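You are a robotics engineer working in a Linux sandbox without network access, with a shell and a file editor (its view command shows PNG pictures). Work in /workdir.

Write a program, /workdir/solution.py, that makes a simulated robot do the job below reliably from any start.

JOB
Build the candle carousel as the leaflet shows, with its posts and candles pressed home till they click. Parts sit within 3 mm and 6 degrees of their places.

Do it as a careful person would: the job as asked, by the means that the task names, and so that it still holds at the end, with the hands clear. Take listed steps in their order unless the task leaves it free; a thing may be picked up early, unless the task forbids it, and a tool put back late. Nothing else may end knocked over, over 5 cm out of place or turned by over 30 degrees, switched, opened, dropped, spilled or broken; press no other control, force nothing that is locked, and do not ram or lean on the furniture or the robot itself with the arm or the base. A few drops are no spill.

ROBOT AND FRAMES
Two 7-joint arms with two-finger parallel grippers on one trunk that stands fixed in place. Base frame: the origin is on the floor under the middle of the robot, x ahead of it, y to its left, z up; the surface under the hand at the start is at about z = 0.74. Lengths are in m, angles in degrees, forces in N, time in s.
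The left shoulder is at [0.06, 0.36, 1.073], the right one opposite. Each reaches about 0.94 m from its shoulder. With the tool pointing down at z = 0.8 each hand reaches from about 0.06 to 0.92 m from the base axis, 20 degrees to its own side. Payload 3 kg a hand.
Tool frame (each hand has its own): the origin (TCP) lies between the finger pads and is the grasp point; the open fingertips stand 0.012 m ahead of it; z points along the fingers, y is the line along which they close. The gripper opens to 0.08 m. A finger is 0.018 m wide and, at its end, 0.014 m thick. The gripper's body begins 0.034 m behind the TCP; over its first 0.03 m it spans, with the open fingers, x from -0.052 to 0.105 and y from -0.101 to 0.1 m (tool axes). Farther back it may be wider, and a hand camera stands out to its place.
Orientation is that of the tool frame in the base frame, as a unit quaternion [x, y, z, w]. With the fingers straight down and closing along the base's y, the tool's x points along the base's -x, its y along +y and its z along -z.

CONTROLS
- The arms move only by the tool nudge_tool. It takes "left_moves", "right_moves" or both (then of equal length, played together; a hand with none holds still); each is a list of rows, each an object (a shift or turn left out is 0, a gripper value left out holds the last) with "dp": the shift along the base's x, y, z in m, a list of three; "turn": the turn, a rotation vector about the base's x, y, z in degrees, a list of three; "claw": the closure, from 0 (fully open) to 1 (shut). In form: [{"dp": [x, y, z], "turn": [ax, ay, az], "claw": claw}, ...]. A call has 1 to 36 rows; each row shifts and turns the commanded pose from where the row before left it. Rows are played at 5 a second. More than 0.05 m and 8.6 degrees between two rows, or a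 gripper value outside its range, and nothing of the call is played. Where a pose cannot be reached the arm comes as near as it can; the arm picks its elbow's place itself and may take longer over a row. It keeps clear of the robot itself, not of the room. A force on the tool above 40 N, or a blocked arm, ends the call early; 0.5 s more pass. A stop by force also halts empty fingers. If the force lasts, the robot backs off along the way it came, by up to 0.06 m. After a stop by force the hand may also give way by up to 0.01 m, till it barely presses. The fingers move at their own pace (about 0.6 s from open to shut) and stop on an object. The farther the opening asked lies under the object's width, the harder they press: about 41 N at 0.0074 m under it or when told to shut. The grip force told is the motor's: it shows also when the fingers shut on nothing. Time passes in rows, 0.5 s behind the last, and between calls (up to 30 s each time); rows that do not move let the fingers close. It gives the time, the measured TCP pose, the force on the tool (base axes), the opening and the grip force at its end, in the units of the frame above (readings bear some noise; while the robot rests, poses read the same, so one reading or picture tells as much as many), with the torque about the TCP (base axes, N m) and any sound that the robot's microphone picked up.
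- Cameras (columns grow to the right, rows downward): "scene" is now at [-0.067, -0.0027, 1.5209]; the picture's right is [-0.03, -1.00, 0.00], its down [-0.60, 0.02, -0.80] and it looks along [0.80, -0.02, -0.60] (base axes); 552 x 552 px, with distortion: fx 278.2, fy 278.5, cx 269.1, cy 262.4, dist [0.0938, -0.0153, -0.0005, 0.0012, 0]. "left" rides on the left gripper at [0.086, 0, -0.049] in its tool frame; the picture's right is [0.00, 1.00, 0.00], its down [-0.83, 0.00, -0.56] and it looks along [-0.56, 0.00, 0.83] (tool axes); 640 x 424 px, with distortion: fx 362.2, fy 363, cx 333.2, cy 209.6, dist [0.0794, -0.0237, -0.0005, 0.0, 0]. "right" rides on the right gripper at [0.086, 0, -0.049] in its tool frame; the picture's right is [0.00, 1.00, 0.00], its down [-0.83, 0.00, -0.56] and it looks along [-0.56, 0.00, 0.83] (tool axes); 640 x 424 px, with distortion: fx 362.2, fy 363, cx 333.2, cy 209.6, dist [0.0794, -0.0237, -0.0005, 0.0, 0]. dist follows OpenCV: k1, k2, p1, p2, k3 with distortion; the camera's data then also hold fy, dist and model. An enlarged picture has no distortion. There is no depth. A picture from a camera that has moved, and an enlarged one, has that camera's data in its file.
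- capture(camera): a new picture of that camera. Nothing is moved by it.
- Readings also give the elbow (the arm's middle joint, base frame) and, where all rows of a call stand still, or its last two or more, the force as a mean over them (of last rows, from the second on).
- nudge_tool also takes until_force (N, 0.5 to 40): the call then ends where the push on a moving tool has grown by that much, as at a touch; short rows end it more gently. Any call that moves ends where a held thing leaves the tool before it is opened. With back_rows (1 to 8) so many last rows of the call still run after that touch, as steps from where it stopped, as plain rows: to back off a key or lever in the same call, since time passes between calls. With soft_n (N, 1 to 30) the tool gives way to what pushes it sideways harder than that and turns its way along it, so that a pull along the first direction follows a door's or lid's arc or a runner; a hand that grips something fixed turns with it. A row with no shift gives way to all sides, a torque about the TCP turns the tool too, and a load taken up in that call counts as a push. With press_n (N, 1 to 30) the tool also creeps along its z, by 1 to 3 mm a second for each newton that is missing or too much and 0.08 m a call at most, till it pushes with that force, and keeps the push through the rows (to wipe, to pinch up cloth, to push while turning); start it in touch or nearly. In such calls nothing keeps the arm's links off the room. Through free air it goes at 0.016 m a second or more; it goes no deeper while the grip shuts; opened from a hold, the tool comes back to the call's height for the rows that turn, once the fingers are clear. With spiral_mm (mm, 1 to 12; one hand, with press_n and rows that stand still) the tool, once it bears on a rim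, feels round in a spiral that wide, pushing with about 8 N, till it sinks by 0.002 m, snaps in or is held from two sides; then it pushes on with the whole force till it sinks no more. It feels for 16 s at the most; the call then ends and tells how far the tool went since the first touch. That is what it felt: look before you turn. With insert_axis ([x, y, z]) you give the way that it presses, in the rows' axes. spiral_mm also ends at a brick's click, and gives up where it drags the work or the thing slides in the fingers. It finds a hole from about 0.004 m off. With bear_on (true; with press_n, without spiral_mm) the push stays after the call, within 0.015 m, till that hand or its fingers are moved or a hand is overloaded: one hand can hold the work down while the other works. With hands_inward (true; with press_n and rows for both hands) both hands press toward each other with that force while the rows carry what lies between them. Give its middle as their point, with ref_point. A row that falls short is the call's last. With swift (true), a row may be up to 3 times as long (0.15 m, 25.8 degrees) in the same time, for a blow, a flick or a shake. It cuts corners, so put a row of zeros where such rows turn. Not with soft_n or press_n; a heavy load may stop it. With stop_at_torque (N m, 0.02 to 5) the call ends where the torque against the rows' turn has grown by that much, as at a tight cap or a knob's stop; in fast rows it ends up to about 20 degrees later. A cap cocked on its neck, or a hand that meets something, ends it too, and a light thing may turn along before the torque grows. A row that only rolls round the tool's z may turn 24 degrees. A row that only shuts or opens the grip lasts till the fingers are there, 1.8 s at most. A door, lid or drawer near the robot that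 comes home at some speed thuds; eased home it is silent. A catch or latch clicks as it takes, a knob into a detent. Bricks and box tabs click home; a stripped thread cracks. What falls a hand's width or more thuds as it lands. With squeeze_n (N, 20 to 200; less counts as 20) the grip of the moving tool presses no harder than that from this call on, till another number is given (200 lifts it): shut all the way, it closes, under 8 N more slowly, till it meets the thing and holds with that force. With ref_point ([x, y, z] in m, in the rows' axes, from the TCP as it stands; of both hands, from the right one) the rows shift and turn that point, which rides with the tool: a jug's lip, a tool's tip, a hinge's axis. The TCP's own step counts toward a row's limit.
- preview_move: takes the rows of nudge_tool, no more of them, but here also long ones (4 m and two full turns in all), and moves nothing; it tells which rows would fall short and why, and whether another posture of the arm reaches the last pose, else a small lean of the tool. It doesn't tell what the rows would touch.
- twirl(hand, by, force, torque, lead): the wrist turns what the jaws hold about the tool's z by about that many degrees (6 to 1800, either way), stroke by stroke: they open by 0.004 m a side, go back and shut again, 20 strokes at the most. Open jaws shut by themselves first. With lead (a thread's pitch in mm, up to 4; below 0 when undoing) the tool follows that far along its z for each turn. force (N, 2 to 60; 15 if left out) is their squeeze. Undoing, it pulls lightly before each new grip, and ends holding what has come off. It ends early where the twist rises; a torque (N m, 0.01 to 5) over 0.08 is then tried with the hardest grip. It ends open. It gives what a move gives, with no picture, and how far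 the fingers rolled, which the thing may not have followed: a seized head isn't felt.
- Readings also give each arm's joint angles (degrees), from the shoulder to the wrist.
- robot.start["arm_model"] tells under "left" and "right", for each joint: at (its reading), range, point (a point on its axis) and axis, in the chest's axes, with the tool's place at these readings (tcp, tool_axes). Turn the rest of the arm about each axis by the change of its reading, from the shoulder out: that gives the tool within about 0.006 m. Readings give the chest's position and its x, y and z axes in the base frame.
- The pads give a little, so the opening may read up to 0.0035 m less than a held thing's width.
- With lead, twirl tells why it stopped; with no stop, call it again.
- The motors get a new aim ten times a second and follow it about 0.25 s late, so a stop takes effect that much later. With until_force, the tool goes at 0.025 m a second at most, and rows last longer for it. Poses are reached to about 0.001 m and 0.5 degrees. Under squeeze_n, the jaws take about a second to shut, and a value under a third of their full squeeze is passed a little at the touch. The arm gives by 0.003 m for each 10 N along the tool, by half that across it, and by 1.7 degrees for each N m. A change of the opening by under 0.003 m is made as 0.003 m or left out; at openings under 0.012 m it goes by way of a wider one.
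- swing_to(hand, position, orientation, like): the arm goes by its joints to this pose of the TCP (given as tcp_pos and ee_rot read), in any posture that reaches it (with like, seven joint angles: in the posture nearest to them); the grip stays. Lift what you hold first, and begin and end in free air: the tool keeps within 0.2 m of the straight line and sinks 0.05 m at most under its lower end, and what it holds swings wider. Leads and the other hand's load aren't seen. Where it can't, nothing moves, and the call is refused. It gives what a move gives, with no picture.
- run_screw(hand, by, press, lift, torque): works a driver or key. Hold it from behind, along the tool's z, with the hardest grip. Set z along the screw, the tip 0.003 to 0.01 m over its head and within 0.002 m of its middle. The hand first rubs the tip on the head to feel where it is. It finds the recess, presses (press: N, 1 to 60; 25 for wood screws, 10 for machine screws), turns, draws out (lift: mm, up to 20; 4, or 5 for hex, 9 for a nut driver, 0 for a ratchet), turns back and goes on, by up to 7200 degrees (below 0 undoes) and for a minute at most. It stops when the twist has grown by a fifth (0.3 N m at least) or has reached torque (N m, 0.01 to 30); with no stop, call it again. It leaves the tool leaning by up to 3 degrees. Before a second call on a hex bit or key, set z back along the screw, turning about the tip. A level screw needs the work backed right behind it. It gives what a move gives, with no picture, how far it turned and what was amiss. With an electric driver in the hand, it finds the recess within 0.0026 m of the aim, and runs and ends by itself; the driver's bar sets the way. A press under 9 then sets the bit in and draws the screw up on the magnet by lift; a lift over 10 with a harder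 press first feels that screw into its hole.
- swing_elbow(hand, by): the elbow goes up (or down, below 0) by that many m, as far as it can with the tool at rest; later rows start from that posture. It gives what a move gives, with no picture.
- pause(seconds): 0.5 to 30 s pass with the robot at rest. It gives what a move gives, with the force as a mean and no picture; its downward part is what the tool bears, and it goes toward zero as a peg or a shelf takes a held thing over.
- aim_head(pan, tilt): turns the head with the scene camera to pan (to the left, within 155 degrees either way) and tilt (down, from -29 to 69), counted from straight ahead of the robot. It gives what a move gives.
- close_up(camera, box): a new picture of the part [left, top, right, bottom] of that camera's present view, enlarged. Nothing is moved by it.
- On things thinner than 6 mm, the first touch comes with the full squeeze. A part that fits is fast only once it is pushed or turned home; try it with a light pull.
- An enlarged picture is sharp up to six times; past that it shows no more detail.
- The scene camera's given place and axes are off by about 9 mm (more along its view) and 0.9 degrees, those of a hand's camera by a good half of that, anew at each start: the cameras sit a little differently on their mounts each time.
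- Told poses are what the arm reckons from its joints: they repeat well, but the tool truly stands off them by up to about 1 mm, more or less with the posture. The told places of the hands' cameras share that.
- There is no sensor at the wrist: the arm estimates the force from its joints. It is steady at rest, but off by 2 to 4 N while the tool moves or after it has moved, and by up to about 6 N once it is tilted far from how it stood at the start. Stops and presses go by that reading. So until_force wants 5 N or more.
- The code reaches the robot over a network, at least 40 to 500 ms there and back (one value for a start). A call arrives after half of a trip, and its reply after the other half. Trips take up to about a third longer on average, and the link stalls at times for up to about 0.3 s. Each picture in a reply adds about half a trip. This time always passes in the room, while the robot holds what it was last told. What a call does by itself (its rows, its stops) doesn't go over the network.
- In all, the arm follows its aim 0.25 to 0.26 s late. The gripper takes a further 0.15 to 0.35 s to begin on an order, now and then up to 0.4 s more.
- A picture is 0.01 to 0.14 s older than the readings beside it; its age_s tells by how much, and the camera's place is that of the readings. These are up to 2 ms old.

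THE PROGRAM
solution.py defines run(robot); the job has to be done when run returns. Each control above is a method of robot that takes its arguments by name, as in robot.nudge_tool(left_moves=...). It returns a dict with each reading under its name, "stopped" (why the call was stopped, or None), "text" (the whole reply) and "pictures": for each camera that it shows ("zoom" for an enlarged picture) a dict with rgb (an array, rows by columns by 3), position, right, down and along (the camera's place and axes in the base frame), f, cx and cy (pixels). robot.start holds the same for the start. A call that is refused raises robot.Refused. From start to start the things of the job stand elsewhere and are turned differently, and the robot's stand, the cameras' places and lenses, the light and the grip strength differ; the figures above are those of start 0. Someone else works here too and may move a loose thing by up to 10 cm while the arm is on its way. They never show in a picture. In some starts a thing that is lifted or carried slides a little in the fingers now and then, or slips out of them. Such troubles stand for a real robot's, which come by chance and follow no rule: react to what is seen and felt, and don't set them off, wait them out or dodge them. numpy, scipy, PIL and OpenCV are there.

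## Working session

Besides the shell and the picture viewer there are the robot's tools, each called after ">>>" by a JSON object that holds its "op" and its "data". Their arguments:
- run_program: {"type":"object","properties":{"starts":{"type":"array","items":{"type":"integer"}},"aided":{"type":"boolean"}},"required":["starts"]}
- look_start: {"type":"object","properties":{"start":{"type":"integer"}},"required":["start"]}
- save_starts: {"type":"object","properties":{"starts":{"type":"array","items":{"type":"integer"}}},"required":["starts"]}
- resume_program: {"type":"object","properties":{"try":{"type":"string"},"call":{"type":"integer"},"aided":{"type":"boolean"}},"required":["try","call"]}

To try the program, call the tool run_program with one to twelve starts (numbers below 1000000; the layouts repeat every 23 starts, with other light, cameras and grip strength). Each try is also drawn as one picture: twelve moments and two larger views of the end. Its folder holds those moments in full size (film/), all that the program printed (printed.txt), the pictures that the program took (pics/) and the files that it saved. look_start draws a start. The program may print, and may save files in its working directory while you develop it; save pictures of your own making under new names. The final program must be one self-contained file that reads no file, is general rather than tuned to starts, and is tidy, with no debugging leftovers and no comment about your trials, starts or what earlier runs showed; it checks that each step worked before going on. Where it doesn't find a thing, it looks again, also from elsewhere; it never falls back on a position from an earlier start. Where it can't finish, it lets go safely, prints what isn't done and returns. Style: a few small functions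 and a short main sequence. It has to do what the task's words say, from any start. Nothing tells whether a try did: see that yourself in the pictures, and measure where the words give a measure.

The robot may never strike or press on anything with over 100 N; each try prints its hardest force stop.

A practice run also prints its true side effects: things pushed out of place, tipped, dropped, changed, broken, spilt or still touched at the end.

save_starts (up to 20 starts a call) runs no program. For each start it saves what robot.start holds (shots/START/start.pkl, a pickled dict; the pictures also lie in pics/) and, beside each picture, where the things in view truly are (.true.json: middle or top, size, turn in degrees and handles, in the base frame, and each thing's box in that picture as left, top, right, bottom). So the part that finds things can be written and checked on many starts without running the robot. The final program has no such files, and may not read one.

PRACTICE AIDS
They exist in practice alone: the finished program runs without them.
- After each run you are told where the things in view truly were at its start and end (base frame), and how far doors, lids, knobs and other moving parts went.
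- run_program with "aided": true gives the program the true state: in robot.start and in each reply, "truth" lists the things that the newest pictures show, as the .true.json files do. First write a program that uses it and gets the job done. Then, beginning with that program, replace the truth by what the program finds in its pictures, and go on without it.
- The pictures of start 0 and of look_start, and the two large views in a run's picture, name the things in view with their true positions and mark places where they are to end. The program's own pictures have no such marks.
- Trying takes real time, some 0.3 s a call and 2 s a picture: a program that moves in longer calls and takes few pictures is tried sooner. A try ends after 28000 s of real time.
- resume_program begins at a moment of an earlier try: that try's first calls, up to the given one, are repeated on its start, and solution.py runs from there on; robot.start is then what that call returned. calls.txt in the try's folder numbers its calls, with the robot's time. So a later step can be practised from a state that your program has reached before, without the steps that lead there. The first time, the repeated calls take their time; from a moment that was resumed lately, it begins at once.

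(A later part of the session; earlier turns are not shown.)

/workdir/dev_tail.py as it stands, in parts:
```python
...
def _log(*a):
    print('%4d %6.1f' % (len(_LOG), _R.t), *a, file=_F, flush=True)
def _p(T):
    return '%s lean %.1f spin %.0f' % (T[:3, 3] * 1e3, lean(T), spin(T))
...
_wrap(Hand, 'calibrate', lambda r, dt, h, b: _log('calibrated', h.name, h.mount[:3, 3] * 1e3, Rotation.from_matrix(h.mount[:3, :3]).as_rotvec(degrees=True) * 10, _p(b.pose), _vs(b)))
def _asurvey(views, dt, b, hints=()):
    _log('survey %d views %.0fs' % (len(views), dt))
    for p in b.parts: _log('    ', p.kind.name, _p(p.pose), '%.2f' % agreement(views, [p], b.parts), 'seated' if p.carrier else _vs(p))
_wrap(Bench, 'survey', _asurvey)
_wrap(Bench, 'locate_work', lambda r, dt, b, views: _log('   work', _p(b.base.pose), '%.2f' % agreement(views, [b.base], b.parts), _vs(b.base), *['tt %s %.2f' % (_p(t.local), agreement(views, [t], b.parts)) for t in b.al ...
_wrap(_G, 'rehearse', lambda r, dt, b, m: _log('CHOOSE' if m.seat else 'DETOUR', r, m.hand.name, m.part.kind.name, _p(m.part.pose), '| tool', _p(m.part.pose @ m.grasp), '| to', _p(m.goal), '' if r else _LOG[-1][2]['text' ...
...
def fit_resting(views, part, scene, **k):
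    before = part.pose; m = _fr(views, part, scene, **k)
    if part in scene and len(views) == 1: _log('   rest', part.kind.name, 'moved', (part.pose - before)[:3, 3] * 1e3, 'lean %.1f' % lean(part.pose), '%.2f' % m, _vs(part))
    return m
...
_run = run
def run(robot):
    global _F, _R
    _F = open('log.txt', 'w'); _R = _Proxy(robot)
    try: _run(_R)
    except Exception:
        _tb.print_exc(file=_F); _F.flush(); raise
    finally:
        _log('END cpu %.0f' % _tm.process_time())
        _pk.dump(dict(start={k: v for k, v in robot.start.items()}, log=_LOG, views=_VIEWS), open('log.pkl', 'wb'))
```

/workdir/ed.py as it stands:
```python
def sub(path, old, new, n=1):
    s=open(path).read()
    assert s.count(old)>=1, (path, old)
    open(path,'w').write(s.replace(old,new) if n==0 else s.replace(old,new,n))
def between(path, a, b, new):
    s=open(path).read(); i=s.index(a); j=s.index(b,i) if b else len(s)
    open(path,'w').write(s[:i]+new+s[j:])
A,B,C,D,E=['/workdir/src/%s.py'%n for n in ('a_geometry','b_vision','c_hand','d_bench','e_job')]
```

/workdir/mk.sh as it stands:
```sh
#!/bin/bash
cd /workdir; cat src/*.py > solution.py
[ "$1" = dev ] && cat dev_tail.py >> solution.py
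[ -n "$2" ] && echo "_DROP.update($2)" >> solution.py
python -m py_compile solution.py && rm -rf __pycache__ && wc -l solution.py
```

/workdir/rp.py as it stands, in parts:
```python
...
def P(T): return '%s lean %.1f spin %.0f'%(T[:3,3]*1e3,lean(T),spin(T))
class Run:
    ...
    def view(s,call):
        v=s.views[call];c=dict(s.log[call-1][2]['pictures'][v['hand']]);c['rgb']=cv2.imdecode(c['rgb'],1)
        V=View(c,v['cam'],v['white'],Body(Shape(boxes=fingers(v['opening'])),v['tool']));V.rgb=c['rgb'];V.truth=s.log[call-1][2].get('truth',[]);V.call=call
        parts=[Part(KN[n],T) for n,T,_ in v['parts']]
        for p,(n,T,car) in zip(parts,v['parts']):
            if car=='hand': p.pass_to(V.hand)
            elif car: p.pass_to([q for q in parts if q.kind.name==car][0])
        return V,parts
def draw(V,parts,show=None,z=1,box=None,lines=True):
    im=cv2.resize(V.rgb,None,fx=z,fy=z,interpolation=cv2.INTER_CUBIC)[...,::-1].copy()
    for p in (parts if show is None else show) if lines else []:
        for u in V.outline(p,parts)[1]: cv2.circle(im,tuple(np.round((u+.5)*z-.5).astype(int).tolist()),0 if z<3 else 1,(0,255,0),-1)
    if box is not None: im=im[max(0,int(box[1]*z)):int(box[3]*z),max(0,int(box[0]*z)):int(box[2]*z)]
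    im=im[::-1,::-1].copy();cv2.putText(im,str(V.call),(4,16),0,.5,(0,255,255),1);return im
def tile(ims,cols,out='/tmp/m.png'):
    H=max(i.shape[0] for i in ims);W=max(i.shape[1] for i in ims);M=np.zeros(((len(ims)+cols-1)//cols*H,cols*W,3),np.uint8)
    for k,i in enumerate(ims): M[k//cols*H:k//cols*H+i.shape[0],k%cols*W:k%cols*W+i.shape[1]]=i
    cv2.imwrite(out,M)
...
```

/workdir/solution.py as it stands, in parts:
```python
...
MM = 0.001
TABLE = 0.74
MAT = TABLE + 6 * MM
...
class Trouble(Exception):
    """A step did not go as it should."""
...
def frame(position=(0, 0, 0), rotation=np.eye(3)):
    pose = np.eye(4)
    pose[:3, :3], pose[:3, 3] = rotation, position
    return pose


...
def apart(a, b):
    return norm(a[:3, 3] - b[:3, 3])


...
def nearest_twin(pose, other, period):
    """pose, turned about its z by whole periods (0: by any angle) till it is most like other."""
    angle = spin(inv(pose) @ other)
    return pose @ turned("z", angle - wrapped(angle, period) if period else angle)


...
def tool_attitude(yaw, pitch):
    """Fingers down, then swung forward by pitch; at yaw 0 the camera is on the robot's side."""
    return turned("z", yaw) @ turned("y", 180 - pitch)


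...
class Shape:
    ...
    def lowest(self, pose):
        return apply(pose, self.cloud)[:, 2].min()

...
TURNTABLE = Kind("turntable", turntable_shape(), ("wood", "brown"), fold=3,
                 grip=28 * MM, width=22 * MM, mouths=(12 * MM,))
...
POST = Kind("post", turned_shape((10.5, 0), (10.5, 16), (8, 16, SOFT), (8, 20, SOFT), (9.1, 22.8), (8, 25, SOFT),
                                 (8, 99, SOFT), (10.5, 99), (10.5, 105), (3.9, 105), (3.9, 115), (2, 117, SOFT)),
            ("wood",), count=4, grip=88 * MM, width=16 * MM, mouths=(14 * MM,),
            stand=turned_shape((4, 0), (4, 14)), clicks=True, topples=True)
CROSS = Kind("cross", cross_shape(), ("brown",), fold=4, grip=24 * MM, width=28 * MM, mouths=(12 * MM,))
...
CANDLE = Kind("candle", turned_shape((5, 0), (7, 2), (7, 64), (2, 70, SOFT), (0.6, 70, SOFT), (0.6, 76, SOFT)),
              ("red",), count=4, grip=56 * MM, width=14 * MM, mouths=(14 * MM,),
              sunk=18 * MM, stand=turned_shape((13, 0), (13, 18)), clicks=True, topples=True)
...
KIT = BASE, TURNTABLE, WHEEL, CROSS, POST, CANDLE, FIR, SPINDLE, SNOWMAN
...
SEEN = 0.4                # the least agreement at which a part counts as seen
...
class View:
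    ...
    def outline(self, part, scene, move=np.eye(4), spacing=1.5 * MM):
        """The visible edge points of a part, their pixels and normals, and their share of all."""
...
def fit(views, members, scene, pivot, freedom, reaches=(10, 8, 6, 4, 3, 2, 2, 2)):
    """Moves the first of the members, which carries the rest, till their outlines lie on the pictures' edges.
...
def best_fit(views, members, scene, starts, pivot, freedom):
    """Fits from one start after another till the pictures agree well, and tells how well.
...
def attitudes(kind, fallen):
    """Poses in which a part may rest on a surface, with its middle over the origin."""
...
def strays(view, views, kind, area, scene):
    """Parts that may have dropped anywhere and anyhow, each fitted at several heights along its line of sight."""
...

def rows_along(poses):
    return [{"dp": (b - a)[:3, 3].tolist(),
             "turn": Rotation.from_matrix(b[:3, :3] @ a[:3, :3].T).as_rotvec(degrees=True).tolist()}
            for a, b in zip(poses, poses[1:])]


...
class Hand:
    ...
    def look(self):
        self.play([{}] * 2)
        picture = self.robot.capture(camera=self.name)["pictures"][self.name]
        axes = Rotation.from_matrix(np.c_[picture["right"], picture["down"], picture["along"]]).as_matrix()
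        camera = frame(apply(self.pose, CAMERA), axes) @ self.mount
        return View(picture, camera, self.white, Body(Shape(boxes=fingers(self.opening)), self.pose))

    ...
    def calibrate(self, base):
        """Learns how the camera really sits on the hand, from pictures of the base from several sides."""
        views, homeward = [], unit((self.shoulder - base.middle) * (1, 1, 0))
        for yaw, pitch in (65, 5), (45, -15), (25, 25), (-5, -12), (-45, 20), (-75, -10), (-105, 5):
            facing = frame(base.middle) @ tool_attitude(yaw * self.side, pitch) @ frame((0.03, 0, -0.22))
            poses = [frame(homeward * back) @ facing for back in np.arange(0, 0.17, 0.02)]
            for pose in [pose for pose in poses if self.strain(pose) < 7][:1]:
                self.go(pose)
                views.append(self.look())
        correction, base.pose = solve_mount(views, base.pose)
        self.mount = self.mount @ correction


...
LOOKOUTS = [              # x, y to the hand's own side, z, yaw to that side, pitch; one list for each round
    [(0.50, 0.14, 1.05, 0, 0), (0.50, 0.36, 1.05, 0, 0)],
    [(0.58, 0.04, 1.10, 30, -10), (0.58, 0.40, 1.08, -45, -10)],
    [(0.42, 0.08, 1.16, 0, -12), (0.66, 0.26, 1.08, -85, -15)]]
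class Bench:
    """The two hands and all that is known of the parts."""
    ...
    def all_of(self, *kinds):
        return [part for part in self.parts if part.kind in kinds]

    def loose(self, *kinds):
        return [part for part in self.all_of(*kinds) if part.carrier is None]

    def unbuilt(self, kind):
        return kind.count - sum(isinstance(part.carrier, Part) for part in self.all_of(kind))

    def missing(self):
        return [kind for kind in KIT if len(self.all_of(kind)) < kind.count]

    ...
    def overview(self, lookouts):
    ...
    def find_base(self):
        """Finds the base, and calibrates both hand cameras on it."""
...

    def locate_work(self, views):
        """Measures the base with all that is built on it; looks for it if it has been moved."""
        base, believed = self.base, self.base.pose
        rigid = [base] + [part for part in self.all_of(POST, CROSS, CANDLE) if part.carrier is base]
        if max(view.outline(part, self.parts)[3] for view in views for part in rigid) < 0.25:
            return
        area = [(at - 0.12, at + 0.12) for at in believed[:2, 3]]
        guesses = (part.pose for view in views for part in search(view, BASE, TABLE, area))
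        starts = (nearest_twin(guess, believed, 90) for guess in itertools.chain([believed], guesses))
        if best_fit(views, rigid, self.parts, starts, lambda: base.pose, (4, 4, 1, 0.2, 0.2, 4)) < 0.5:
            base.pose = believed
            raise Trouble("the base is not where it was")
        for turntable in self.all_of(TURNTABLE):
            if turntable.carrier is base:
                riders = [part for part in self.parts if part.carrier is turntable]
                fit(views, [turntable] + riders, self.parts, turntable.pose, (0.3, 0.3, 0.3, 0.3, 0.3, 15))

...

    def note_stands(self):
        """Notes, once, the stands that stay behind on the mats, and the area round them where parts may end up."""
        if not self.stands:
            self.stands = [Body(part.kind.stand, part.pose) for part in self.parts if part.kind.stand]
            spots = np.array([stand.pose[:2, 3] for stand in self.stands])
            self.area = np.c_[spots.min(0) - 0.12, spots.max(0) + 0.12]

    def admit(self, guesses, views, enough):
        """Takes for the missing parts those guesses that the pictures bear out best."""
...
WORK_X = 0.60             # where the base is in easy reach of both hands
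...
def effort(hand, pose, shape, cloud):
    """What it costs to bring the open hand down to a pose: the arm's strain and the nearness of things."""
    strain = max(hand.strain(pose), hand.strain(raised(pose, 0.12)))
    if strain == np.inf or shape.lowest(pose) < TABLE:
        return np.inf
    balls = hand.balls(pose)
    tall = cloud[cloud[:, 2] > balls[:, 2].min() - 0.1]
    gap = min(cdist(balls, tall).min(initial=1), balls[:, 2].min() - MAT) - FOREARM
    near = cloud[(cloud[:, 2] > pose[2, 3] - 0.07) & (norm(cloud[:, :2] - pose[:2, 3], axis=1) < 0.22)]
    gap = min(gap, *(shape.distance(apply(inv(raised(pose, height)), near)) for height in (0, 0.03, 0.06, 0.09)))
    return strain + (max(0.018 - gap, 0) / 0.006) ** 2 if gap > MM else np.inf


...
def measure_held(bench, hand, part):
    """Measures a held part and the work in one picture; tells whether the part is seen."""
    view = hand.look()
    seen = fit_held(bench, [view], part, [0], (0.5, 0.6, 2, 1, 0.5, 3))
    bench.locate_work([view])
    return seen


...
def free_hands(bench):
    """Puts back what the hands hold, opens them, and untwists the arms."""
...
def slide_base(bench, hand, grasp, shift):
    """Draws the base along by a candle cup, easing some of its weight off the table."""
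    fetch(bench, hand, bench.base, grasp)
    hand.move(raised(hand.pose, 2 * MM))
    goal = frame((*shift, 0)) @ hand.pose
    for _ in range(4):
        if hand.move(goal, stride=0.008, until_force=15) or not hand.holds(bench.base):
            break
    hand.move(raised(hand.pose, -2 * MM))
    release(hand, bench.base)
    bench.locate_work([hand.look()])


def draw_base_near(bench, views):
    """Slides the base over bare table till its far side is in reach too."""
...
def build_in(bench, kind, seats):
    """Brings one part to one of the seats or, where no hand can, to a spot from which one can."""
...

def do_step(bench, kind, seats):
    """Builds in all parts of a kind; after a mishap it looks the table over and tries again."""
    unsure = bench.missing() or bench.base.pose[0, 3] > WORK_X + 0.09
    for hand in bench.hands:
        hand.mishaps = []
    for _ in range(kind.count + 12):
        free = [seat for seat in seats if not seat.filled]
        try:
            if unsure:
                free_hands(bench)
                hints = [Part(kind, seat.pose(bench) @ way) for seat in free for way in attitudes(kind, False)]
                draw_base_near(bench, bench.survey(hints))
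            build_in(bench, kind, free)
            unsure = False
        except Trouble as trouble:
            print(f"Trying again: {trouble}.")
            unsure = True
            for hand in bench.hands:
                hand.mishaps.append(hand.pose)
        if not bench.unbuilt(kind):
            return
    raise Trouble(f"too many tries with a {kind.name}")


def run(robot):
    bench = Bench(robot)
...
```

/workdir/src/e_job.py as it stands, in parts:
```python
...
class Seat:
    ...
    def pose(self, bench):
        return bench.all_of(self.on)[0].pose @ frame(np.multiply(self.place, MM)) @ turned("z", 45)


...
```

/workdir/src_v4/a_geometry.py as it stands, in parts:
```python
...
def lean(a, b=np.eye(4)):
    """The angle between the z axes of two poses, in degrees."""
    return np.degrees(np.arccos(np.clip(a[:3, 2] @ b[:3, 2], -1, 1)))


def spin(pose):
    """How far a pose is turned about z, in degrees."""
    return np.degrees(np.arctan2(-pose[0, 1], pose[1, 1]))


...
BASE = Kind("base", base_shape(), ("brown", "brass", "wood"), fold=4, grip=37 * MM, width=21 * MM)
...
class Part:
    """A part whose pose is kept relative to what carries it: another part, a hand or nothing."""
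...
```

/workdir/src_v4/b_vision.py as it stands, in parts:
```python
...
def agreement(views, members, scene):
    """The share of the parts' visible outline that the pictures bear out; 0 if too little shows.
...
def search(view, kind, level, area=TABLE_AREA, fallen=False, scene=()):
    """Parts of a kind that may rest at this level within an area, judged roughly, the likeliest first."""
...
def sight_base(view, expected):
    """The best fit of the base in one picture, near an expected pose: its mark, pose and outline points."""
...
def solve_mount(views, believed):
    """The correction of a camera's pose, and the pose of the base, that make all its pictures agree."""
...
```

```bash
cd /workdir; grep -h calibrated runs/02[89]*/log.txt | sed 's/  */ /g' | cut -c1-130; cat > /tmp/t1.py <<'EOF'
import rp
from rp import *
R=Run(sys.argv[1]); hand=sys.argv[2]
calls=[int(l.split()[0]) for l in open(R.dir+'/log.txt') if 'calibrated' in l]
lo,hi=(0,calls[0]) if hand=='left' else calls
cs=[c for c in R.views if lo<c<=hi and R.views[c]['hand']==hand and R.views[c]['parts']]
views=[R.view(c)[0] for c in cs]; believed=R.view(cs[0])[1][0].pose
corr,base=solve_mount(views,believed)
print(cs,corr[:3,3]*1e3,Rotation.from_matrix(corr[:3,:3]).as_rotvec(degrees=True)*10,P(base))
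ims=[]
for V in views:
    V.pose=V.pose@corr
    b=Part(BASE,base); a=agreement([V],[b],[])
    ims.append(cv2.resize(draw(V,[b]),None,fx=.66,fy=.66,interpolation=cv2.INTER_AREA))
    m,p,_=sight_base(V,base)
    print(V.call,'%.2f -> %.2f'%(a,m),(p-base)[:3,3]*1e3,'lean %.1f spin %.1f'%(lean(p,base),spin(p)-spin(base)),'tool',P(V.hand.pose))
tile(ims,3)
EOF
PYTHONPATH=/workdir:$PYTHONPATH python /tmp/t1.py 029_start53 left
```

```text
 37 63.8 calibrated left [ 4.6 -1.1 -3.7] [-2.1 -0.1 -3.1] [658.1 24.9 740.5] lean 0.0 spin 88 vs truth [1.1 0.9 1. ]
 57 98.7 calibrated right [-0.9 1.4 -5.1] [-2.9 -2.4 1.1] [657.8 24.7 741.1] lean 0.0 spin 88 vs truth [0.8 0.7 1.6]
 36 73.3 calibrated left [-1.1 2.8 7.3] [ 2. 0.6 -0.8] [669.9 64.1 740.4] lean 0.0 spin -0 vs truth [-0.1 -0.9 0.9]
 56 113.4 calibrated right [-1.1 5.8 0.9] [ 3.3 -0.9 -3.1] [669.6 64.1 739.6] lean 0.0 spin 0 vs truth [-0.4 -0.9 0.1]
 39 67.6 calibrated left [ 0.2 -0.1 1.4] [ 0.3 -1.3 -4.2] [737.2 -1.8 740.2] lean 0.0 spin 4 vs truth [0.2 0.2 0.7]
 62 105.5 calibrated right [-4.5 -0.9 6.8] [2.4 0.4 5.2] [737.2 -1.6 739.9] lean 0.0 spin 4 vs truth [0.1 0.4 0.4]
 36 75.9 calibrated left [-3. -1.1 -2.1] [1. 2.7 2.2] [709.6 0.6 740.4] lean 0.0 spin 10 vs truth [ 0.5 -0.4 0.9]
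 56 117.0 calibrated right [ 4.3 -0.1 -8.2] [ 5.2 -0.6 2.9] [708.3 0.6 739.7] lean 0.0 spin 10 vs truth [-0.7 -0.4 0.2]
 39 70.6 calibrated left [-3.2 -6.7 -5.3] [-0.7 4.6 -2.8] [782.1 59. 739.7] lean 0.1 spin -0 vs truth [0.1 1. 0.2]
 62 112.5 calibrated right [-2.3 0.7 -6.7] [-2.2 2.5 5. ] [781.6 58.8 739.4] lean 0.1 spin -0 vs truth [-0.4 0.8 -0.1]
 39 70.3 calibrated left [ 1.5 0.3 -2.1] [0.9 1.7 2.1] [723.2 34.4 739.8] lean 0.0 spin 1 vs truth [0.2 0.4 0.3]
 59 106.9 calibrated right [ 4.5 1.5 -1. ] [2.7 1.1 6.7] [722.9 34. 740.1] lean 0.0 spin 0 vs truth [-0.1 -0. 0.6]
 39 66.8 calibrated left [ 3.1 0.4 -7.1] [-3.7 1.6 1.5] [769.6 14.7 739.6] lean 0.0 spin -0 vs truth [-0.3 -0.3 0.1]
 62 107.6 calibrated right [-0.5 1. 6.9] [-6.8 2.3 -3.3] [769.9 14.5 739.8] lean 0.0 spin 0 vs truth [-0.1 -0.5 0.3]
 37 63.6 calibrated left [ 5. 0.3 -10.3] [-5.6 2. 0.5] [721.2 -34.6 739.8] lean 0.0 spin 0 vs truth [1.2 0.4 0.3]
 60 100.0 calibrated right [ 4.9 -5.1 2.8] [-4.9 -2. -0.8] [720.5 -35. 739.9] lean 0.0 spin 0 vs truth [ 0.5 -0. 0.4]
 36 62.4 calibrated left [1.8 6.6 5.7] [-2.9 2.7 2.7] [659. -41.5 740.3] lean 0.0 spin -1 vs truth [0. 0.5 0.8]
 56 96.8 calibrated right [ 1.4 4.3 10.5] [-7.2 2.8 0.7] [658.2 -42.1 739.3] lean 0.0 spin -0 vs truth [-0.8 -0.1 -0.2]
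 40 82.1 calibrated left [ 3.6 -4.4 1. ] [-5.6 0. -6.4] [691.2 112.9 740.7] lean 0.0 spin 1 vs truth [ 1.2 -1.1 1.2]
 60 124.1 calibrated right [0.3 0.3 7.2] [ 2.5 -1.8 3.3] [690.2 114.1 740.1] lean 0.0 spin 1 vs truth [0.2 0.1 0.6]
 37 62.1 calibrated left [-4.3 -1.9 9.8] [-3. 0.5 2.2] [670. 65.6 739.9] lean 0.0 spin -0 vs truth [0. 0.5 0.4]
 57 95.1 calibrated right [ 1.5 0.1 -4.5] [-1.5 -8.1 5.3] [670.2 65. 740. ] lean 0.0 spin -0 vs truth [0.2 0. 0.5]
 40 71.2 calibrated left [-1.8 -4.2 -8.7] [-0.7 6.2 4.4] [736.3 -1.6 739. ] lean 0.1 spin 4 vs truth [-0.7 0.4 -0.5]
 63 111.1 calibrated right [ 0.9 1.3 -6.3] [-2.8 -2.4 2.1] [736.7 -2.6 739.4] lean 0.0 spin 4 vs truth [-0.3 -0.6 -0.1]
 36 62.5 calibrated left [ 0.5 -1.4 7.8] [3.2 4.7 1.1] [709. 0.3 740.6] lean 0.0 spin 11 vs truth [ 0.1 -0.7 1.1]
 56 96.9 calibrated right [ 2.3 -1.2 -3. ] [-5. 0.1 -5.9] [708.8 0.5 739.6] lean 0.0 spin 10 vs truth [-0.2 -0.5 0.1]
 40 79.3 calibrated left [-2.2 5.7 3.4] [ 3. -0.7 -0.4] [702.8 111.7 739.8] lean 0.0 spin 86 vs truth [-0.2 -0.3 0.3]
 60 120.9 calibrated right [-8.2 -4.7 -9.2] [ 0.7 2.4 -4.3] [703.1 111.9 740.9] lean 0.0 spin 86 vs truth [ 0.1 -0.1 1.4]
 37 68.5 calibrated left [-1.6 -1.9 -4.7] [-3.8 5.6 -2.7] [680.9 59.8 740. ] lean 0.1 spin 88 vs truth [0.9 0.7 0.5]
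 57 105.1 calibrated right [ 1.7 2.6 -6.7] [-4.7 3.3 1. ] [680.2 60.5 740.6] lean 0.0 spin 88 vs truth [0.2 1.5 1.1]
 40 65.7 calibrated left [ 4.3 -3.7 6.9] [ 1.3 3. -2.7] [722.1 33.7 739.7] lean 0.0 spin 1 vs truth [-0.9 -0.3 0.2]
 60 101.2 calibrated right [ 1. -0.2 -11.6] [ 0.3 -3.2 -2.7] [723.2 33.6 739.9] lean 0.0 spin 1 vs truth [ 0.2 -0.4 0.4]
[24, 27, 30, 33, 36] [ 0.5 -1.4  7.8] [3.2 4.7 1.1] [709.    0.3 740.6] lean 0.0 spin 11
24 0.82 -> 0.82 [ 0.1  0.1 -0.1] lean 0.4 spin -0.0 tool [729.7  18.5 988.6] lean 164.9 spin 45
27 0.88 -> 0.89 [ 0.1 -0.1 -0.4] lean 0.3 spin -0.0 tool [709.    8.1 990.6] lean 168.2 spin -5
30 0.88 -> 0.94 [ 0.2  0.1 -0.1] lean 0.3 spin 0.0 tool [637.   72.3 965.4] lean 159.9 spin -45
33 0.85 -> 0.81 [-0.1  0.4  1.3] lean 0.4 spin -0.0 tool [711.7  -8.2 990.3] lean 169.9 spin -75
36 0.87 -> 0.90 [-0.2 -0.2 -0.2] lean 0.0 spin 0.0 tool [722.5  45.7 985.1] lean 175.0 spin -105
```

View /tmp/m.png

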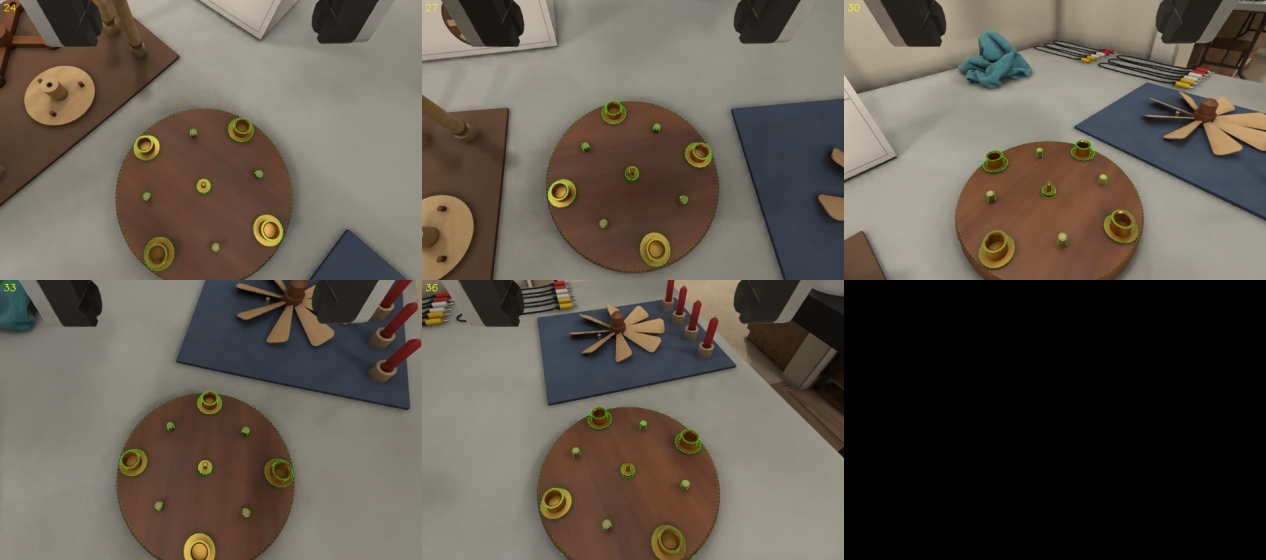

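```bash
cd /workdir; cat > t_first.py <<'EOF'
import glob,re,sys,numpy as np
A=[]
for f in sorted(sum((glob.glob(f'runs/{p}*/log.txt') for p in sys.argv[1:]),[])):
    call=None;E=[];M=[]
    for l in open(f):
        if 'survey' in l and call is None: call=l.split()[0]
        m=re.search(r'^ *(\d+) +[\d.]+      (\w[\w ]*) \[([^\]]*)\].* ([\d.]+) vs truth \[([^\]]*)\]',l)
        if m and m.group(1)==call: E.append([float(x) for x in m.group(5).split()]+[float(m.group(3).split()[1])]);M.append((m.group(2),float(m.group(4))))
    E=np.array(E);L=E[E[:,3]>150,:3];Rr=E[E[:,3]<-60,:3]
    r=[np.sqrt((x**2).sum(1).mean()) for x in (L,Rr)];A.append(r+[M[0][1]])
    print(f.split('/')[1],'left rms %.1f max %.1f | right rms %.1f max %.1f | base mark %.2f min mark %.2f'%(r[0],np.linalg.norm(L,axis=1).max(),r[1],np.linalg.norm(Rr,axis=1).max(),M[0][1],min(m for _,m in M)))
print(np.mean(A,0))
EOF
python t_first.py 028 029
```

```text
028_start23 left rms 1.0 max 1.2 | right rms 2.8 max 3.5 | base mark 0.87 min mark 0.68
028_start28 left rms 1.6 max 3.6 | right rms 1.9 max 3.3 | base mark 0.78 min mark 0.58
028_start29 left rms 1.8 max 2.3 | right rms 2.7 max 3.6 | base mark 0.83 min mark 0.65
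028_start30 left rms 2.1 max 5.4 | right rms 3.2 max 4.2 | base mark 0.81 min mark 0.64
028_start31 left rms 0.9 max 1.5 | right rms 1.8 max 2.3 | base mark 0.81 min mark 0.69
028_start34 left rms 2.5 max 4.0 | right rms 2.3 max 3.1 | base mark 0.81 min mark 0.66
028_start47 left rms 1.5 max 2.8 | right rms 2.3 max 2.9 | base mark 0.80 min mark 0.66
028_start48 left rms 2.1 max 2.8 | right rms 2.3 max 2.9 | base mark 0.78 min mark 0.66
028_start49 left rms 0.4 max 0.7 | right rms 2.3 max 2.9 | base mark 0.76 min mark 0.61
028_start50 left rms 1.7 max 2.3 | right rms 2.3 max 2.6 | base mark 0.85 min mark 0.65
029_start51 left rms 0.7 max 1.1 | right rms 2.2 max 3.0 | base mark 0.85 min mark 0.66
029_start52 left rms 1.7 max 2.5 | right rms 2.7 max 3.5 | base mark 0.86 min mark 0.68
029_start53 left rms 4.2 max 6.6 | right rms 2.0 max 2.4 | base mark 0.55 min mark 0.55
029_start55 left rms 0.7 max 1.3 | right rms 3.2 max 3.7 | base mark 0.83 min mark 0.64
029_start56 left rms 1.7 max 2.6 | right rms 2.9 max 3.5 | base mark 0.84 min mark 0.67
029_start57 left rms 2.4 max 4.3 | right rms 2.3 max 2.7 | base mark 0.82 min mark 0.65
[1.69074208 2.45496326 0.803125  ]
```

```bash
cd /workdir; cat > /tmp/e3.py <<'EOF'
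from ed import *
sub(C,'''        for yaw, pitch in (65, 5), (45, -15), (25, 25), (-5, -12), (-45, 20), (-75, -10), (-105, 5):
            facing = frame(base.middle) @ tool_attitude(yaw * self.side, pitch) @ frame((0.03, 0, -0.22))
''','''        for yaw, pitch, aside in VANTAGES:
            facing = tool_attitude(yaw * self.side, pitch) @ frame((0.03, aside * self.side, -0.22))
''')
sub(C,'''            poses = [frame(homeward * back) @ facing for back in np.arange(0, 0.17, 0.02)]
''','''            poses = [frame(base.middle + homeward * back) @ facing for back in np.arange(0, 0.17, 0.02)]
''')
sub(C,'''def rows_along(poses):''','''VANTAGES = [              # for calibrating a camera: yaw, pitch, and the hand's offset to its own side
    (65, 5, 0), (45, -15, 0), (25, 25, 0), (-5, -12, -0.1), (-5, -12, 0.12),
    (-45, 20, 0), (-75, -10, 0.08), (-105, 5, -0.08)]


def rows_along(poses):''')

# the base is measured in one picture at a time
between(D,'    def locate_work(self, views):','    def note_stands','''    def locate_work(self, view):
        """Measures the base with all that is built on it; looks for it if it has been moved."""
        def starts():
            yield believed
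            for guess in search(view, BASE, TABLE, [(at - 0.12, at + 0.12) for at in believed[:2, 3]]):
                yield nearest_twin(guess.pose, believed, 90)

        base, believed = self.base, self.base.pose
        rigid = [base] + [part for part in self.all_of(POST, CROSS, CANDLE) if part.carrier is base]
        if max(view.outline(part, self.parts)[3] for part in rigid) < 0.25:
            return
        mark = best_fit([view], rigid, self.parts, starts(), lambda: base.pose, (4, 4, 1, 0.2, 0.2, 4))
        if mark < (SEEN if apart(base.pose, believed) < 5 * MM else 0.5):
            base.pose = believed
            raise Trouble("the base is not where it was")
        for turntable in self.all_of(TURNTABLE):
            if turntable.carrier is base:
                riders = [part for part in self.parts if part.carrier is turntable]
                fit([view], [turntable] + riders, self.parts, turntable.pose, (0.3, 0.3, 0.3, 0.3, 0.3, 15))

    def survey(self, hints=(), rounds=1):
        """Looks the table over, so many rounds at least, till every part is accounted for; returns the pictures."""
        views, guesses = [], list(hints)
        for done, (lookouts, enough) in enumerate(zip(LOOKOUTS, (0.55, 0.48, SEEN)), 1):
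            fresh = self.overview(lookouts)
            views += fresh
            for view in sorted(fresh, key=lambda view: view.outline(self.base, [])[3])[-2:]:
                with suppress(Trouble):
                    self.locate_work(view)
            for part in self.loose(*KIT[1:]):
                if fit_resting(views, part, self.parts, rise=0, doubt=4 * MM) < enough:
                    self.parts.remove(part)
                    guesses.append(part)
            guesses += [part for kind in self.missing() for view in fresh
                        for part in search(view, kind, MAT, self.area, scene=self.parts)]
            self.admit(guesses, views, 0.6)
            guesses += [part for kind in self.missing() for view in fresh
                        for part in strays(view, views, kind, self.area, self.parts)]
            self.admit(guesses, views, enough)
            if done >= rounds and not self.missing():
                self.note_stands()
                return views
        raise Trouble(f"a {self.missing()[0].name} is nowhere to be seen")

''')
sub(E,'bench.locate_work([view])','bench.locate_work(view)',0)
sub(E,'bench.locate_work([hand.look()])','bench.locate_work(hand.look())')
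sub(E,'shape.lowest(pose) < TABLE:','shape.lowest(pose) < TABLE - 3 * MM:')
between(E,'def do_step','def run(robot)','''def do_step(bench, kind, seats):
    """Builds in all parts of a kind; after a mishap it looks the table over, ever more closely, and tries again."""
    setbacks = 0
    for hand in bench.hands:
        hand.mishaps = []
    for attempt in range(kind.count + 12):
        free = [seat for seat in seats if not seat.filled]
        try:
            if setbacks or attempt == 0 and (bench.missing() or bench.base.pose[0, 3] > WORK_X + 0.09):
                free_hands(bench)
                hints = [Part(kind, seat.pose(bench) @ way) for seat in free for way in attitudes(kind, False)]
                draw_base_near(bench, bench.survey(hints, rounds=1 + max(setbacks - 1, 0) % 3))
            build_in(bench, kind, free)
            setbacks = 0
        except Trouble as trouble:
            print(f"Trying again: {trouble}.")
            setbacks += 1
            for hand in bench.hands:
                hand.mishaps.append(hand.pose)
        if not bench.unbuilt(kind):
            return
    raise Trouble(f"too many tries with a {kind.name}")


''')
sub('/workdir/dev_tail.py','def _asurvey(views, dt, b, hints=()):','def _asurvey(views, dt, b, hints=(), rounds=1):')
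sub('/workdir/dev_tail.py',"lambda r, dt, b, views: _log('   work', _p(b.base.pose), '%.2f' % agreement(views, [b.base], b.parts)","lambda r, dt, b, view: _log('   work', _p(b.base.pose), '%.2f' % agreement([view], [b.base], b.parts)")
sub('/workdir/dev_tail.py',"(_p(t.local), agreement(views, [t], b.parts))","(_p(t.local), agreement([view], [t], b.parts))")
EOF
PYTHONPATH=/workdir python /tmp/e3.py; ./mk.sh dev; cat >> solution.py <<'EOF'

def _run(robot):
    bench = Bench(robot); bench.find_base(); bench.survey()
EOF
awk 'length>120{print FILENAME": "FNR": "length}' src/*
```

```text
1453 solution.py
```

>>> {"op": "run_program", "data": {"starts": [53,30,34,57,48,56,52], "aided": true}}

```text
start 53: the program ran to its end; ended at 146 s after 86 calls; force stops 0; side effects: none; picture: runs/030_start53/film.png
truly, at the start (base frame, m): carousel base middle [0.709, 0.001, 0.758], turned -80.0 degrees; carousel turntable middle [0.663, 0.232, 0.761], turned -169.0 degrees; wooden snowman middle [0.567, 0.395, 0.773], turned -144.0 degrees; wooden fir middle [0.536, 0.337, 0.773], turned -90.0 degrees; wooden fir middle [0.536, 0.275, 0.773], turned -90.0 degrees; top cross middle [0.661, 0.359, 0.758], turned -90.0 degrees; brass spindle middle [0.549, 0.201, 0.821], turned -90.0 degrees; vane wheel middle [0.639, -0.306, 0.769], turned -98.0 degrees; turned post middle [0.786, 0.39, 0.804], turned -90.0 degrees; turned post middle [0.786, 0.33, 0.804], turned -90.0 degrees; turned post middle [0.786, 0.27, 0.804], turned -90.0 degrees; turned post middle [0.787, 0.21, 0.804], turned -90.0 degrees; slim candle middle [0.503, -0.195, 0.781], turned -90.0 degrees; slim candle middle [0.503, -0.255, 0.781], turned -90.0 degrees; slim candle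 middle [0.503, -0.315, 0.781], turned -90.0 degrees; slim candle middle [0.502, -0.375, 0.781], turned -90.0 degrees
truly, at the end (base frame, m): carousel base middle [0.709, 0.001, 0.758], turned -80.0 degrees; carousel turntable middle [0.663, 0.232, 0.761], turned -169.0 degrees; wooden snowman middle [0.567, 0.395, 0.773], turned -144.0 degrees; wooden fir middle [0.536, 0.337, 0.773], turned -90.0 degrees; wooden fir middle [0.536, 0.275, 0.773], turned -90.0 degrees; top cross middle [0.661, 0.359, 0.758], turned -90.0 degrees; brass spindle middle [0.549, 0.201, 0.821], turned -90.0 degrees; vane wheel middle [0.639, -0.306, 0.769], turned -98.0 degrees; turned post middle [0.786, 0.39, 0.804], turned -90.0 degrees; turned post middle [0.786, 0.33, 0.804], turned -90.0 degrees; turned post middle [0.786, 0.27, 0.804], turned -90.0 degrees; turned post middle [0.787, 0.21, 0.804], turned -90.0 degrees; slim candle middle [0.503, -0.195, 0.781], turned -90.0 degrees; slim candle middle [0.503, -0.255, 0.781], turned -90.0 degrees; slim candle middle [0.503, -0.315, 0.781], turned -90.0 degrees; slim candle middle [0.502, -0.375, 0.781], turned -90.0 degrees

start 30: the program ran to its end; ended at 178 s after 86 calls; force stops 0; side effects: none; picture: runs/030_start30/film.png
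truly, at the start (base frame, m): carousel base middle [0.709, 0.001, 0.758], turned -80.0 degrees; carousel turntable middle [0.663, 0.232, 0.761], turned -169.0 degrees; wooden snowman middle [0.567, 0.395, 0.773], turned -144.0 degrees; wooden fir middle [0.536, 0.337, 0.773], turned -90.0 degrees; wooden fir middle [0.536, 0.275, 0.773], turned -90.0 degrees; top cross middle [0.661, 0.359, 0.758], turned -90.0 degrees; brass spindle middle [0.549, 0.201, 0.821], turned -90.0 degrees; vane wheel middle [0.639, -0.306, 0.769], turned -98.0 degrees; turned post middle [0.786, 0.39, 0.804], turned -90.0 degrees; turned post middle [0.786, 0.33, 0.804], turned -90.0 degrees; turned post middle [0.786, 0.27, 0.804], turned -90.0 degrees; turned post middle [0.787, 0.21, 0.804], turned -90.0 degrees; slim candle middle [0.503, -0.195, 0.781], turned -90.0 degrees; slim candle middle [0.503, -0.255, 0.781], turned -90.0 degrees; slim candle middle [0.503, -0.315, 0.781], turned -90.0 degrees; slim candle middle [0.502, -0.375, 0.781], turned -90.0 degrees
truly, at the end (base frame, m): carousel base middle [0.709, 0.001, 0.758], turned -80.0 degrees; carousel turntable middle [0.663, 0.232, 0.761], turned -169.0 degrees; wooden snowman middle [0.567, 0.395, 0.773], turned -144.0 degrees; wooden fir middle [0.536, 0.337, 0.773], turned -90.0 degrees; wooden fir middle [0.536, 0.275, 0.773], turned -90.0 degrees; top cross middle [0.661, 0.359, 0.758], turned -90.0 degrees; brass spindle middle [0.549, 0.201, 0.821], turned -90.0 degrees; vane wheel middle [0.639, -0.306, 0.769], turned -98.0 degrees; turned post middle [0.786, 0.39, 0.804], turned -90.0 degrees; turned post middle [0.786, 0.33, 0.804], turned -90.0 degrees; turned post middle [0.786, 0.27, 0.804], turned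 -90.0 degrees; turned post middle [0.787, 0.21, 0.804], turned -90.0 degrees; slim candle middle [0.503, -0.195, 0.781], turned -90.0 degrees; slim candle middle [0.503, -0.255, 0.781], turned -90.0 degrees; slim candle middle [0.503, -0.315, 0.781], turned -90.0 degrees; slim candle middle [0.502, -0.375, 0.781], turned -90.0 degrees

start 34: the program ran to its end; ended at 150 s after 89 calls; force stops 0; side effects: none; picture: runs/030_start34/film.png
truly, at the start (base frame, m): carousel base middle [0.723, 0.034, 0.758], turned -89.0 degrees; carousel turntable middle [0.733, 0.211, 0.761], turned 172.0 degrees; wooden snowman middle [0.651, 0.377, 0.773], turned 172.0 degrees; wooden fir middle [0.82, 0.185, 0.773], turned 94.0 degrees; wooden fir middle [0.67, 0.304, 0.773], turned 126.0 degrees; top cross middle [0.767, 0.37, 0.758], turned -93.0 degrees; brass spindle middle [0.628, 0.192, 0.821], turned -90.0 degrees; vane wheel middle [0.752, -0.2, 0.769], turned -1.0 degrees; turned post middle [0.865, 0.38, 0.804], turned -90.0 degrees; turned post middle [0.865, 0.32, 0.804], turned -90.0 degrees; turned post middle [0.865, 0.26, 0.804], turned -90.0 degrees; turned post middle [0.865, 0.2, 0.804], turned -90.0 degrees; slim candle middle [0.603, -0.148, 0.781], turned -89.0 degrees; slim candle middle [0.604, -0.208, 0.781], turned -89.0 degrees; slim candle middle [0.605, -0.268, 0.781], turned -89.0 degrees; slim candle middle [0.606, -0.328, 0.781], turned -89.0 degrees
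truly, at the end (base frame, m): carousel base middle [0.723, 0.034, 0.758], turned -89.0 degrees; carousel turntable middle [0.733, 0.211, 0.761], turned 172.0 degrees; wooden snowman middle [0.651, 0.377, 0.773], turned 172.0 degrees; wooden fir middle [0.82, 0.185, 0.773], turned 94.0 degrees; wooden fir middle [0.67, 0.304, 0.773], turned 126.0 degrees; top cross middle [0.767, 0.37, 0.758], turned -93.0 degrees; brass spindle middle [0.628, 0.192, 0.821], turned -90.0 degrees; vane wheel middle [0.752, -0.2, 0.769], turned -1.0 degrees; turned post middle [0.865, 0.38, 0.804], turned -90.0 degrees; turned post middle [0.865, 0.32, 0.804], turned -90.0 degrees; turned post middle [0.865, 0.26, 0.804], turned -90.0 degrees; turned post middle [0.865, 0.2, 0.804], turned -90.0 degrees; slim candle middle [0.603, -0.148, 0.781], turned -89.0 degrees; slim candle middle [0.604, -0.208, 0.781], turned -89.0 degrees; slim candle middle [0.605, -0.268, 0.781], turned -89.0 degrees; slim candle middle [0.606, -0.328, 0.781], turned -89.0 degrees

start 57: the program ran to its end; ended at 149 s after 90 calls; force stops 0; side effects: none; picture: runs/030_start57/film.png
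truly, at the start (base frame, m): carousel base middle [0.723, 0.034, 0.758], turned -89.0 degrees; carousel turntable middle [0.733, 0.211, 0.761], turned 172.0 degrees; wooden snowman middle [0.651, 0.377, 0.773], turned 172.0 degrees; wooden fir middle [0.82, 0.185, 0.773], turned 94.0 degrees; wooden fir middle [0.67, 0.304, 0.773], turned 126.0 degrees; top cross middle [0.767, 0.37, 0.758], turned -93.0 degrees; brass spindle middle [0.628, 0.192, 0.821], turned -90.0 degrees; vane wheel middle [0.752, -0.2, 0.769], turned -1.0 degrees; turned post middle [0.865, 0.38, 0.804], turned -90.0 degrees; turned post middle [0.865, 0.32, 0.804], turned -90.0 degrees; turned post middle [0.865, 0.26, 0.804], turned -90.0 degrees; turned post middle [0.865, 0.2, 0.804], turned -90.0 degrees; slim candle middle [0.603, -0.148, 0.781], turned -89.0 degrees; slim candle middle [0.604, -0.208, 0.781], turned -89.0 degrees; slim candle middle [0.605, -0.268, 0.781], turned -89.0 degrees; slim candle middle [0.606, -0.328, 0.781], turned -89.0 degrees
truly, at the end (base frame, m): carousel base middle [0.723, 0.034, 0.758], turned -89.0 degrees; carousel turntable middle [0.733, 0.211, 0.761], turned 172.0 degrees; wooden snowman middle [0.651, 0.377, 0.773], turned 172.0 degrees; wooden fir middle [0.82, 0.185, 0.773], turned 94.0 degrees; wooden fir middle [0.67, 0.304, 0.773], turned 126.0 degrees; top cross middle [0.767, 0.37, 0.758], turned -93.0 degrees; brass spindle middle [0.628, 0.192, 0.821], turned -90.0 degrees; vane wheel middle [0.752, -0.2, 0.769], turned -1.0 degrees; turned post middle [0.865, 0.38, 0.804], turned -90.0 degrees; turned post middle [0.865, 0.32, 0.804], turned -90.0 degrees; turned post middle [0.865, 0.26, 0.804], turned -90.0 degrees;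 turned post middle [0.865, 0.2, 0.804], turned -90.0 degrees; slim candle middle [0.603, -0.148, 0.781], turned -89.0 degrees; slim candle middle [0.604, -0.208, 0.781], turned -89.0 degrees; slim candle middle [0.605, -0.268, 0.781], turned -89.0 degrees; slim candle middle [0.606, -0.328, 0.781], turned -89.0 degrees

start 48: the program ran to its end; ended at 151 s after 90 calls; force stops 0; side effects: none; picture: runs/030_start48/film.png
truly, at the start (base frame, m): carousel base middle [0.72, -0.035, 0.758], turned -90.0 degrees; carousel turntable middle [0.679, 0.157, 0.761], turned 36.0 degrees; wooden snowman middle [0.599, 0.34, 0.773], turned -114.0 degrees; wooden fir middle [0.578, 0.278, 0.773], turned 1.0 degrees; wooden fir middle [0.585, 0.179, 0.773], turned 90.0 degrees; top cross middle [0.703, 0.325, 0.758], turned 9.0 degrees; brass spindle middle [0.578, 0.142, 0.821], turned -90.0 degrees; vane wheel middle [0.736, -0.283, 0.769], turned -167.0 degrees; turned post middle [0.815, 0.33, 0.804], turned -90.0 degrees; turned post middle [0.815, 0.27, 0.804], turned -90.0 degrees; turned post middle [0.815, 0.21, 0.804], turned -90.0 degrees; turned post middle [0.815, 0.15, 0.804], turned -90.0 degrees; slim candle middle [0.557, -0.219, 0.781], turned -91.0 degrees; slim candle middle [0.555, -0.278, 0.781], turned -91.0 degrees; slim candle middle [0.554, -0.338, 0.781], turned -91.0 degrees; slim candle middle [0.553, -0.398, 0.781], turned -91.0 degrees
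truly, at the end (base frame, m): carousel base middle [0.72, -0.035, 0.758], turned -90.0 degrees; carousel turntable middle [0.679, 0.157, 0.761], turned 36.0 degrees; wooden snowman middle [0.599, 0.34, 0.773], turned -114.0 degrees; wooden fir middle [0.578, 0.278, 0.773], turned 1.0 degrees; wooden fir middle [0.585, 0.179, 0.773], turned 90.0 degrees; top cross middle [0.703, 0.325, 0.758], turned 9.0 degrees; brass spindle middle [0.578, 0.142, 0.821], turned -90.0 degrees; vane wheel middle [0.736, -0.283, 0.769], turned -167.0 degrees; turned post middle [0.815, 0.33, 0.804], turned -90.0 degrees; turned post middle [0.815, 0.27, 0.804], turned -90.0 degrees; turned post middle [0.815, 0.21, 0.804], turned -90.0 degrees; turned post middle [0.815, 0.15, 0.804], turned -90.0 degrees; slim candle middle [0.557, -0.219, 0.781], turned -91.0 degrees; slim candle middle [0.555, -0.278, 0.781], turned -91.0 degrees; slim candle middle [0.554, -0.338, 0.781], turned -91.0 degrees; slim candle middle [0.553, -0.398, 0.781], turned -91.0 degrees

start 56: the program ran to its end; ended at 159 s after 87 calls; force stops 0; side effects: none; picture: runs/030_start56/film.png
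truly, at the start (base frame, m): carousel base middle [0.68, 0.059, 0.758], turned -92.0 degrees; carousel turntable middle [0.653, 0.253, 0.761], turned 102.0 degrees; wooden snowman middle [0.553, 0.423, 0.773], turned -55.0 degrees; wooden fir middle [0.538, 0.378, 0.773], turned -89.0 degrees; wooden fir middle [0.562, 0.32, 0.773], turned -63.0 degrees; top cross middle [0.663, 0.402, 0.758], turned -89.0 degrees; brass spindle middle [0.554, 0.242, 0.821], turned -89.0 degrees; vane wheel middle [0.644, -0.227, 0.769], turned -95.0 degrees; turned post middle [0.787, 0.435, 0.804], turned -89.0 degrees; turned post middle [0.788, 0.375, 0.804], turned -89.0 degrees; turned post middle [0.79, 0.315, 0.804], turned -89.0 degrees; turned post middle [0.791, 0.255, 0.804], turned -89.0 degrees; slim candle middle [0.514, -0.118, 0.781], turned -92.0 degrees; slim candle middle [0.513, -0.178, 0.781], turned -92.0 degrees; slim candle middle [0.511, -0.238, 0.781], turned -92.0 degrees; slim candle middle [0.509, -0.298, 0.781], turned -92.0 degrees
truly, at the end (base frame, m): carousel base middle [0.68, 0.059, 0.758], turned -92.0 degrees; carousel turntable middle [0.653, 0.253, 0.761], turned 102.0 degrees; wooden snowman middle [0.553, 0.423, 0.773], turned -55.0 degrees; wooden fir middle [0.538, 0.378, 0.773], turned -89.0 degrees; wooden fir middle [0.562, 0.32, 0.773], turned -63.0 degrees; top cross middle [0.663, 0.402, 0.758], turned -89.0 degrees; brass spindle middle [0.554, 0.242, 0.821], turned -89.0 degrees; vane wheel middle [0.644, -0.227, 0.769], turned -95.0 degrees; turned post middle [0.787, 0.435, 0.804], turned -89.0 degrees; turned post middle [0.788, 0.375, 0.804], turned -89.0 degrees; turned post middle [0.79, 0.315, 0.804], turned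 -89.0 degrees; turned post middle [0.791, 0.255, 0.804], turned -89.0 degrees; slim candle middle [0.514, -0.118, 0.781], turned -92.0 degrees; slim candle middle [0.513, -0.178, 0.781], turned -92.0 degrees; slim candle middle [0.511, -0.238, 0.781], turned -92.0 degrees; slim candle middle [0.509, -0.298, 0.781], turned -92.0 degrees

start 52: the program ran to its end; ended at 163 s after 93 calls; force stops 0; side effects: none; picture: runs/030_start52/film.png
truly, at the start (base frame, m): carousel base middle [0.737, -0.002, 0.758], turned -86.0 degrees; carousel turntable middle [0.724, 0.2, 0.761], turned -86.0 degrees; wooden snowman middle [0.638, 0.358, 0.773], turned -46.0 degrees; wooden fir middle [0.615, 0.313, 0.773], turned -86.0 degrees; wooden fir middle [0.803, 0.195, 0.773], turned 84.0 degrees; top cross middle [0.75, 0.362, 0.758], turned -133.0 degrees; brass spindle middle [0.638, 0.178, 0.821], turned -86.0 degrees; vane wheel middle [0.73, -0.267, 0.769], turned -87.0 degrees; turned post middle [0.861, 0.383, 0.804], turned -86.0 degrees; turned post middle [0.865, 0.323, 0.804], turned -86.0 degrees; turned post middle [0.87, 0.263, 0.804], turned -86.0 degrees; turned post middle [0.874, 0.204, 0.804], turned -86.0 degrees; slim candle middle [0.591, -0.185, 0.781], turned -89.0 degrees; slim candle middle [0.592, -0.245, 0.781], turned -89.0 degrees; slim candle middle [0.592, -0.305, 0.781], turned -89.0 degrees; slim candle middle [0.593, -0.365, 0.781], turned -89.0 degrees
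truly, at the end (base frame, m): carousel base middle [0.737, -0.002, 0.758], turned -86.0 degrees; carousel turntable middle [0.724, 0.2, 0.761], turned -86.0 degrees; wooden snowman middle [0.638, 0.358, 0.773], turned -46.0 degrees; wooden fir middle [0.615, 0.313, 0.773], turned -86.0 degrees; wooden fir middle [0.803, 0.195, 0.773], turned 84.0 degrees; top cross middle [0.75, 0.362, 0.758], turned -133.0 degrees; brass spindle middle [0.638, 0.178, 0.821], turned -86.0 degrees; vane wheel middle [0.73, -0.267, 0.769], turned -87.0 degrees; turned post middle [0.861, 0.383, 0.804], turned -86.0 degrees; turned post middle [0.865, 0.323, 0.804], turned -86.0 degrees; turned post middle [0.87, 0.263, 0.804], turned -86.0 degrees; turned post middle [0.874, 0.204, 0.804], turned -86.0 degrees; slim candle middle [0.591, -0.185, 0.781], turned -89.0 degrees; slim candle middle [0.592, -0.245, 0.781], turned -89.0 degrees; slim candle middle [0.592, -0.305, 0.781], turned -89.0 degrees; slim candle middle [0.593, -0.365, 0.781], turned -89.0 degrees
```

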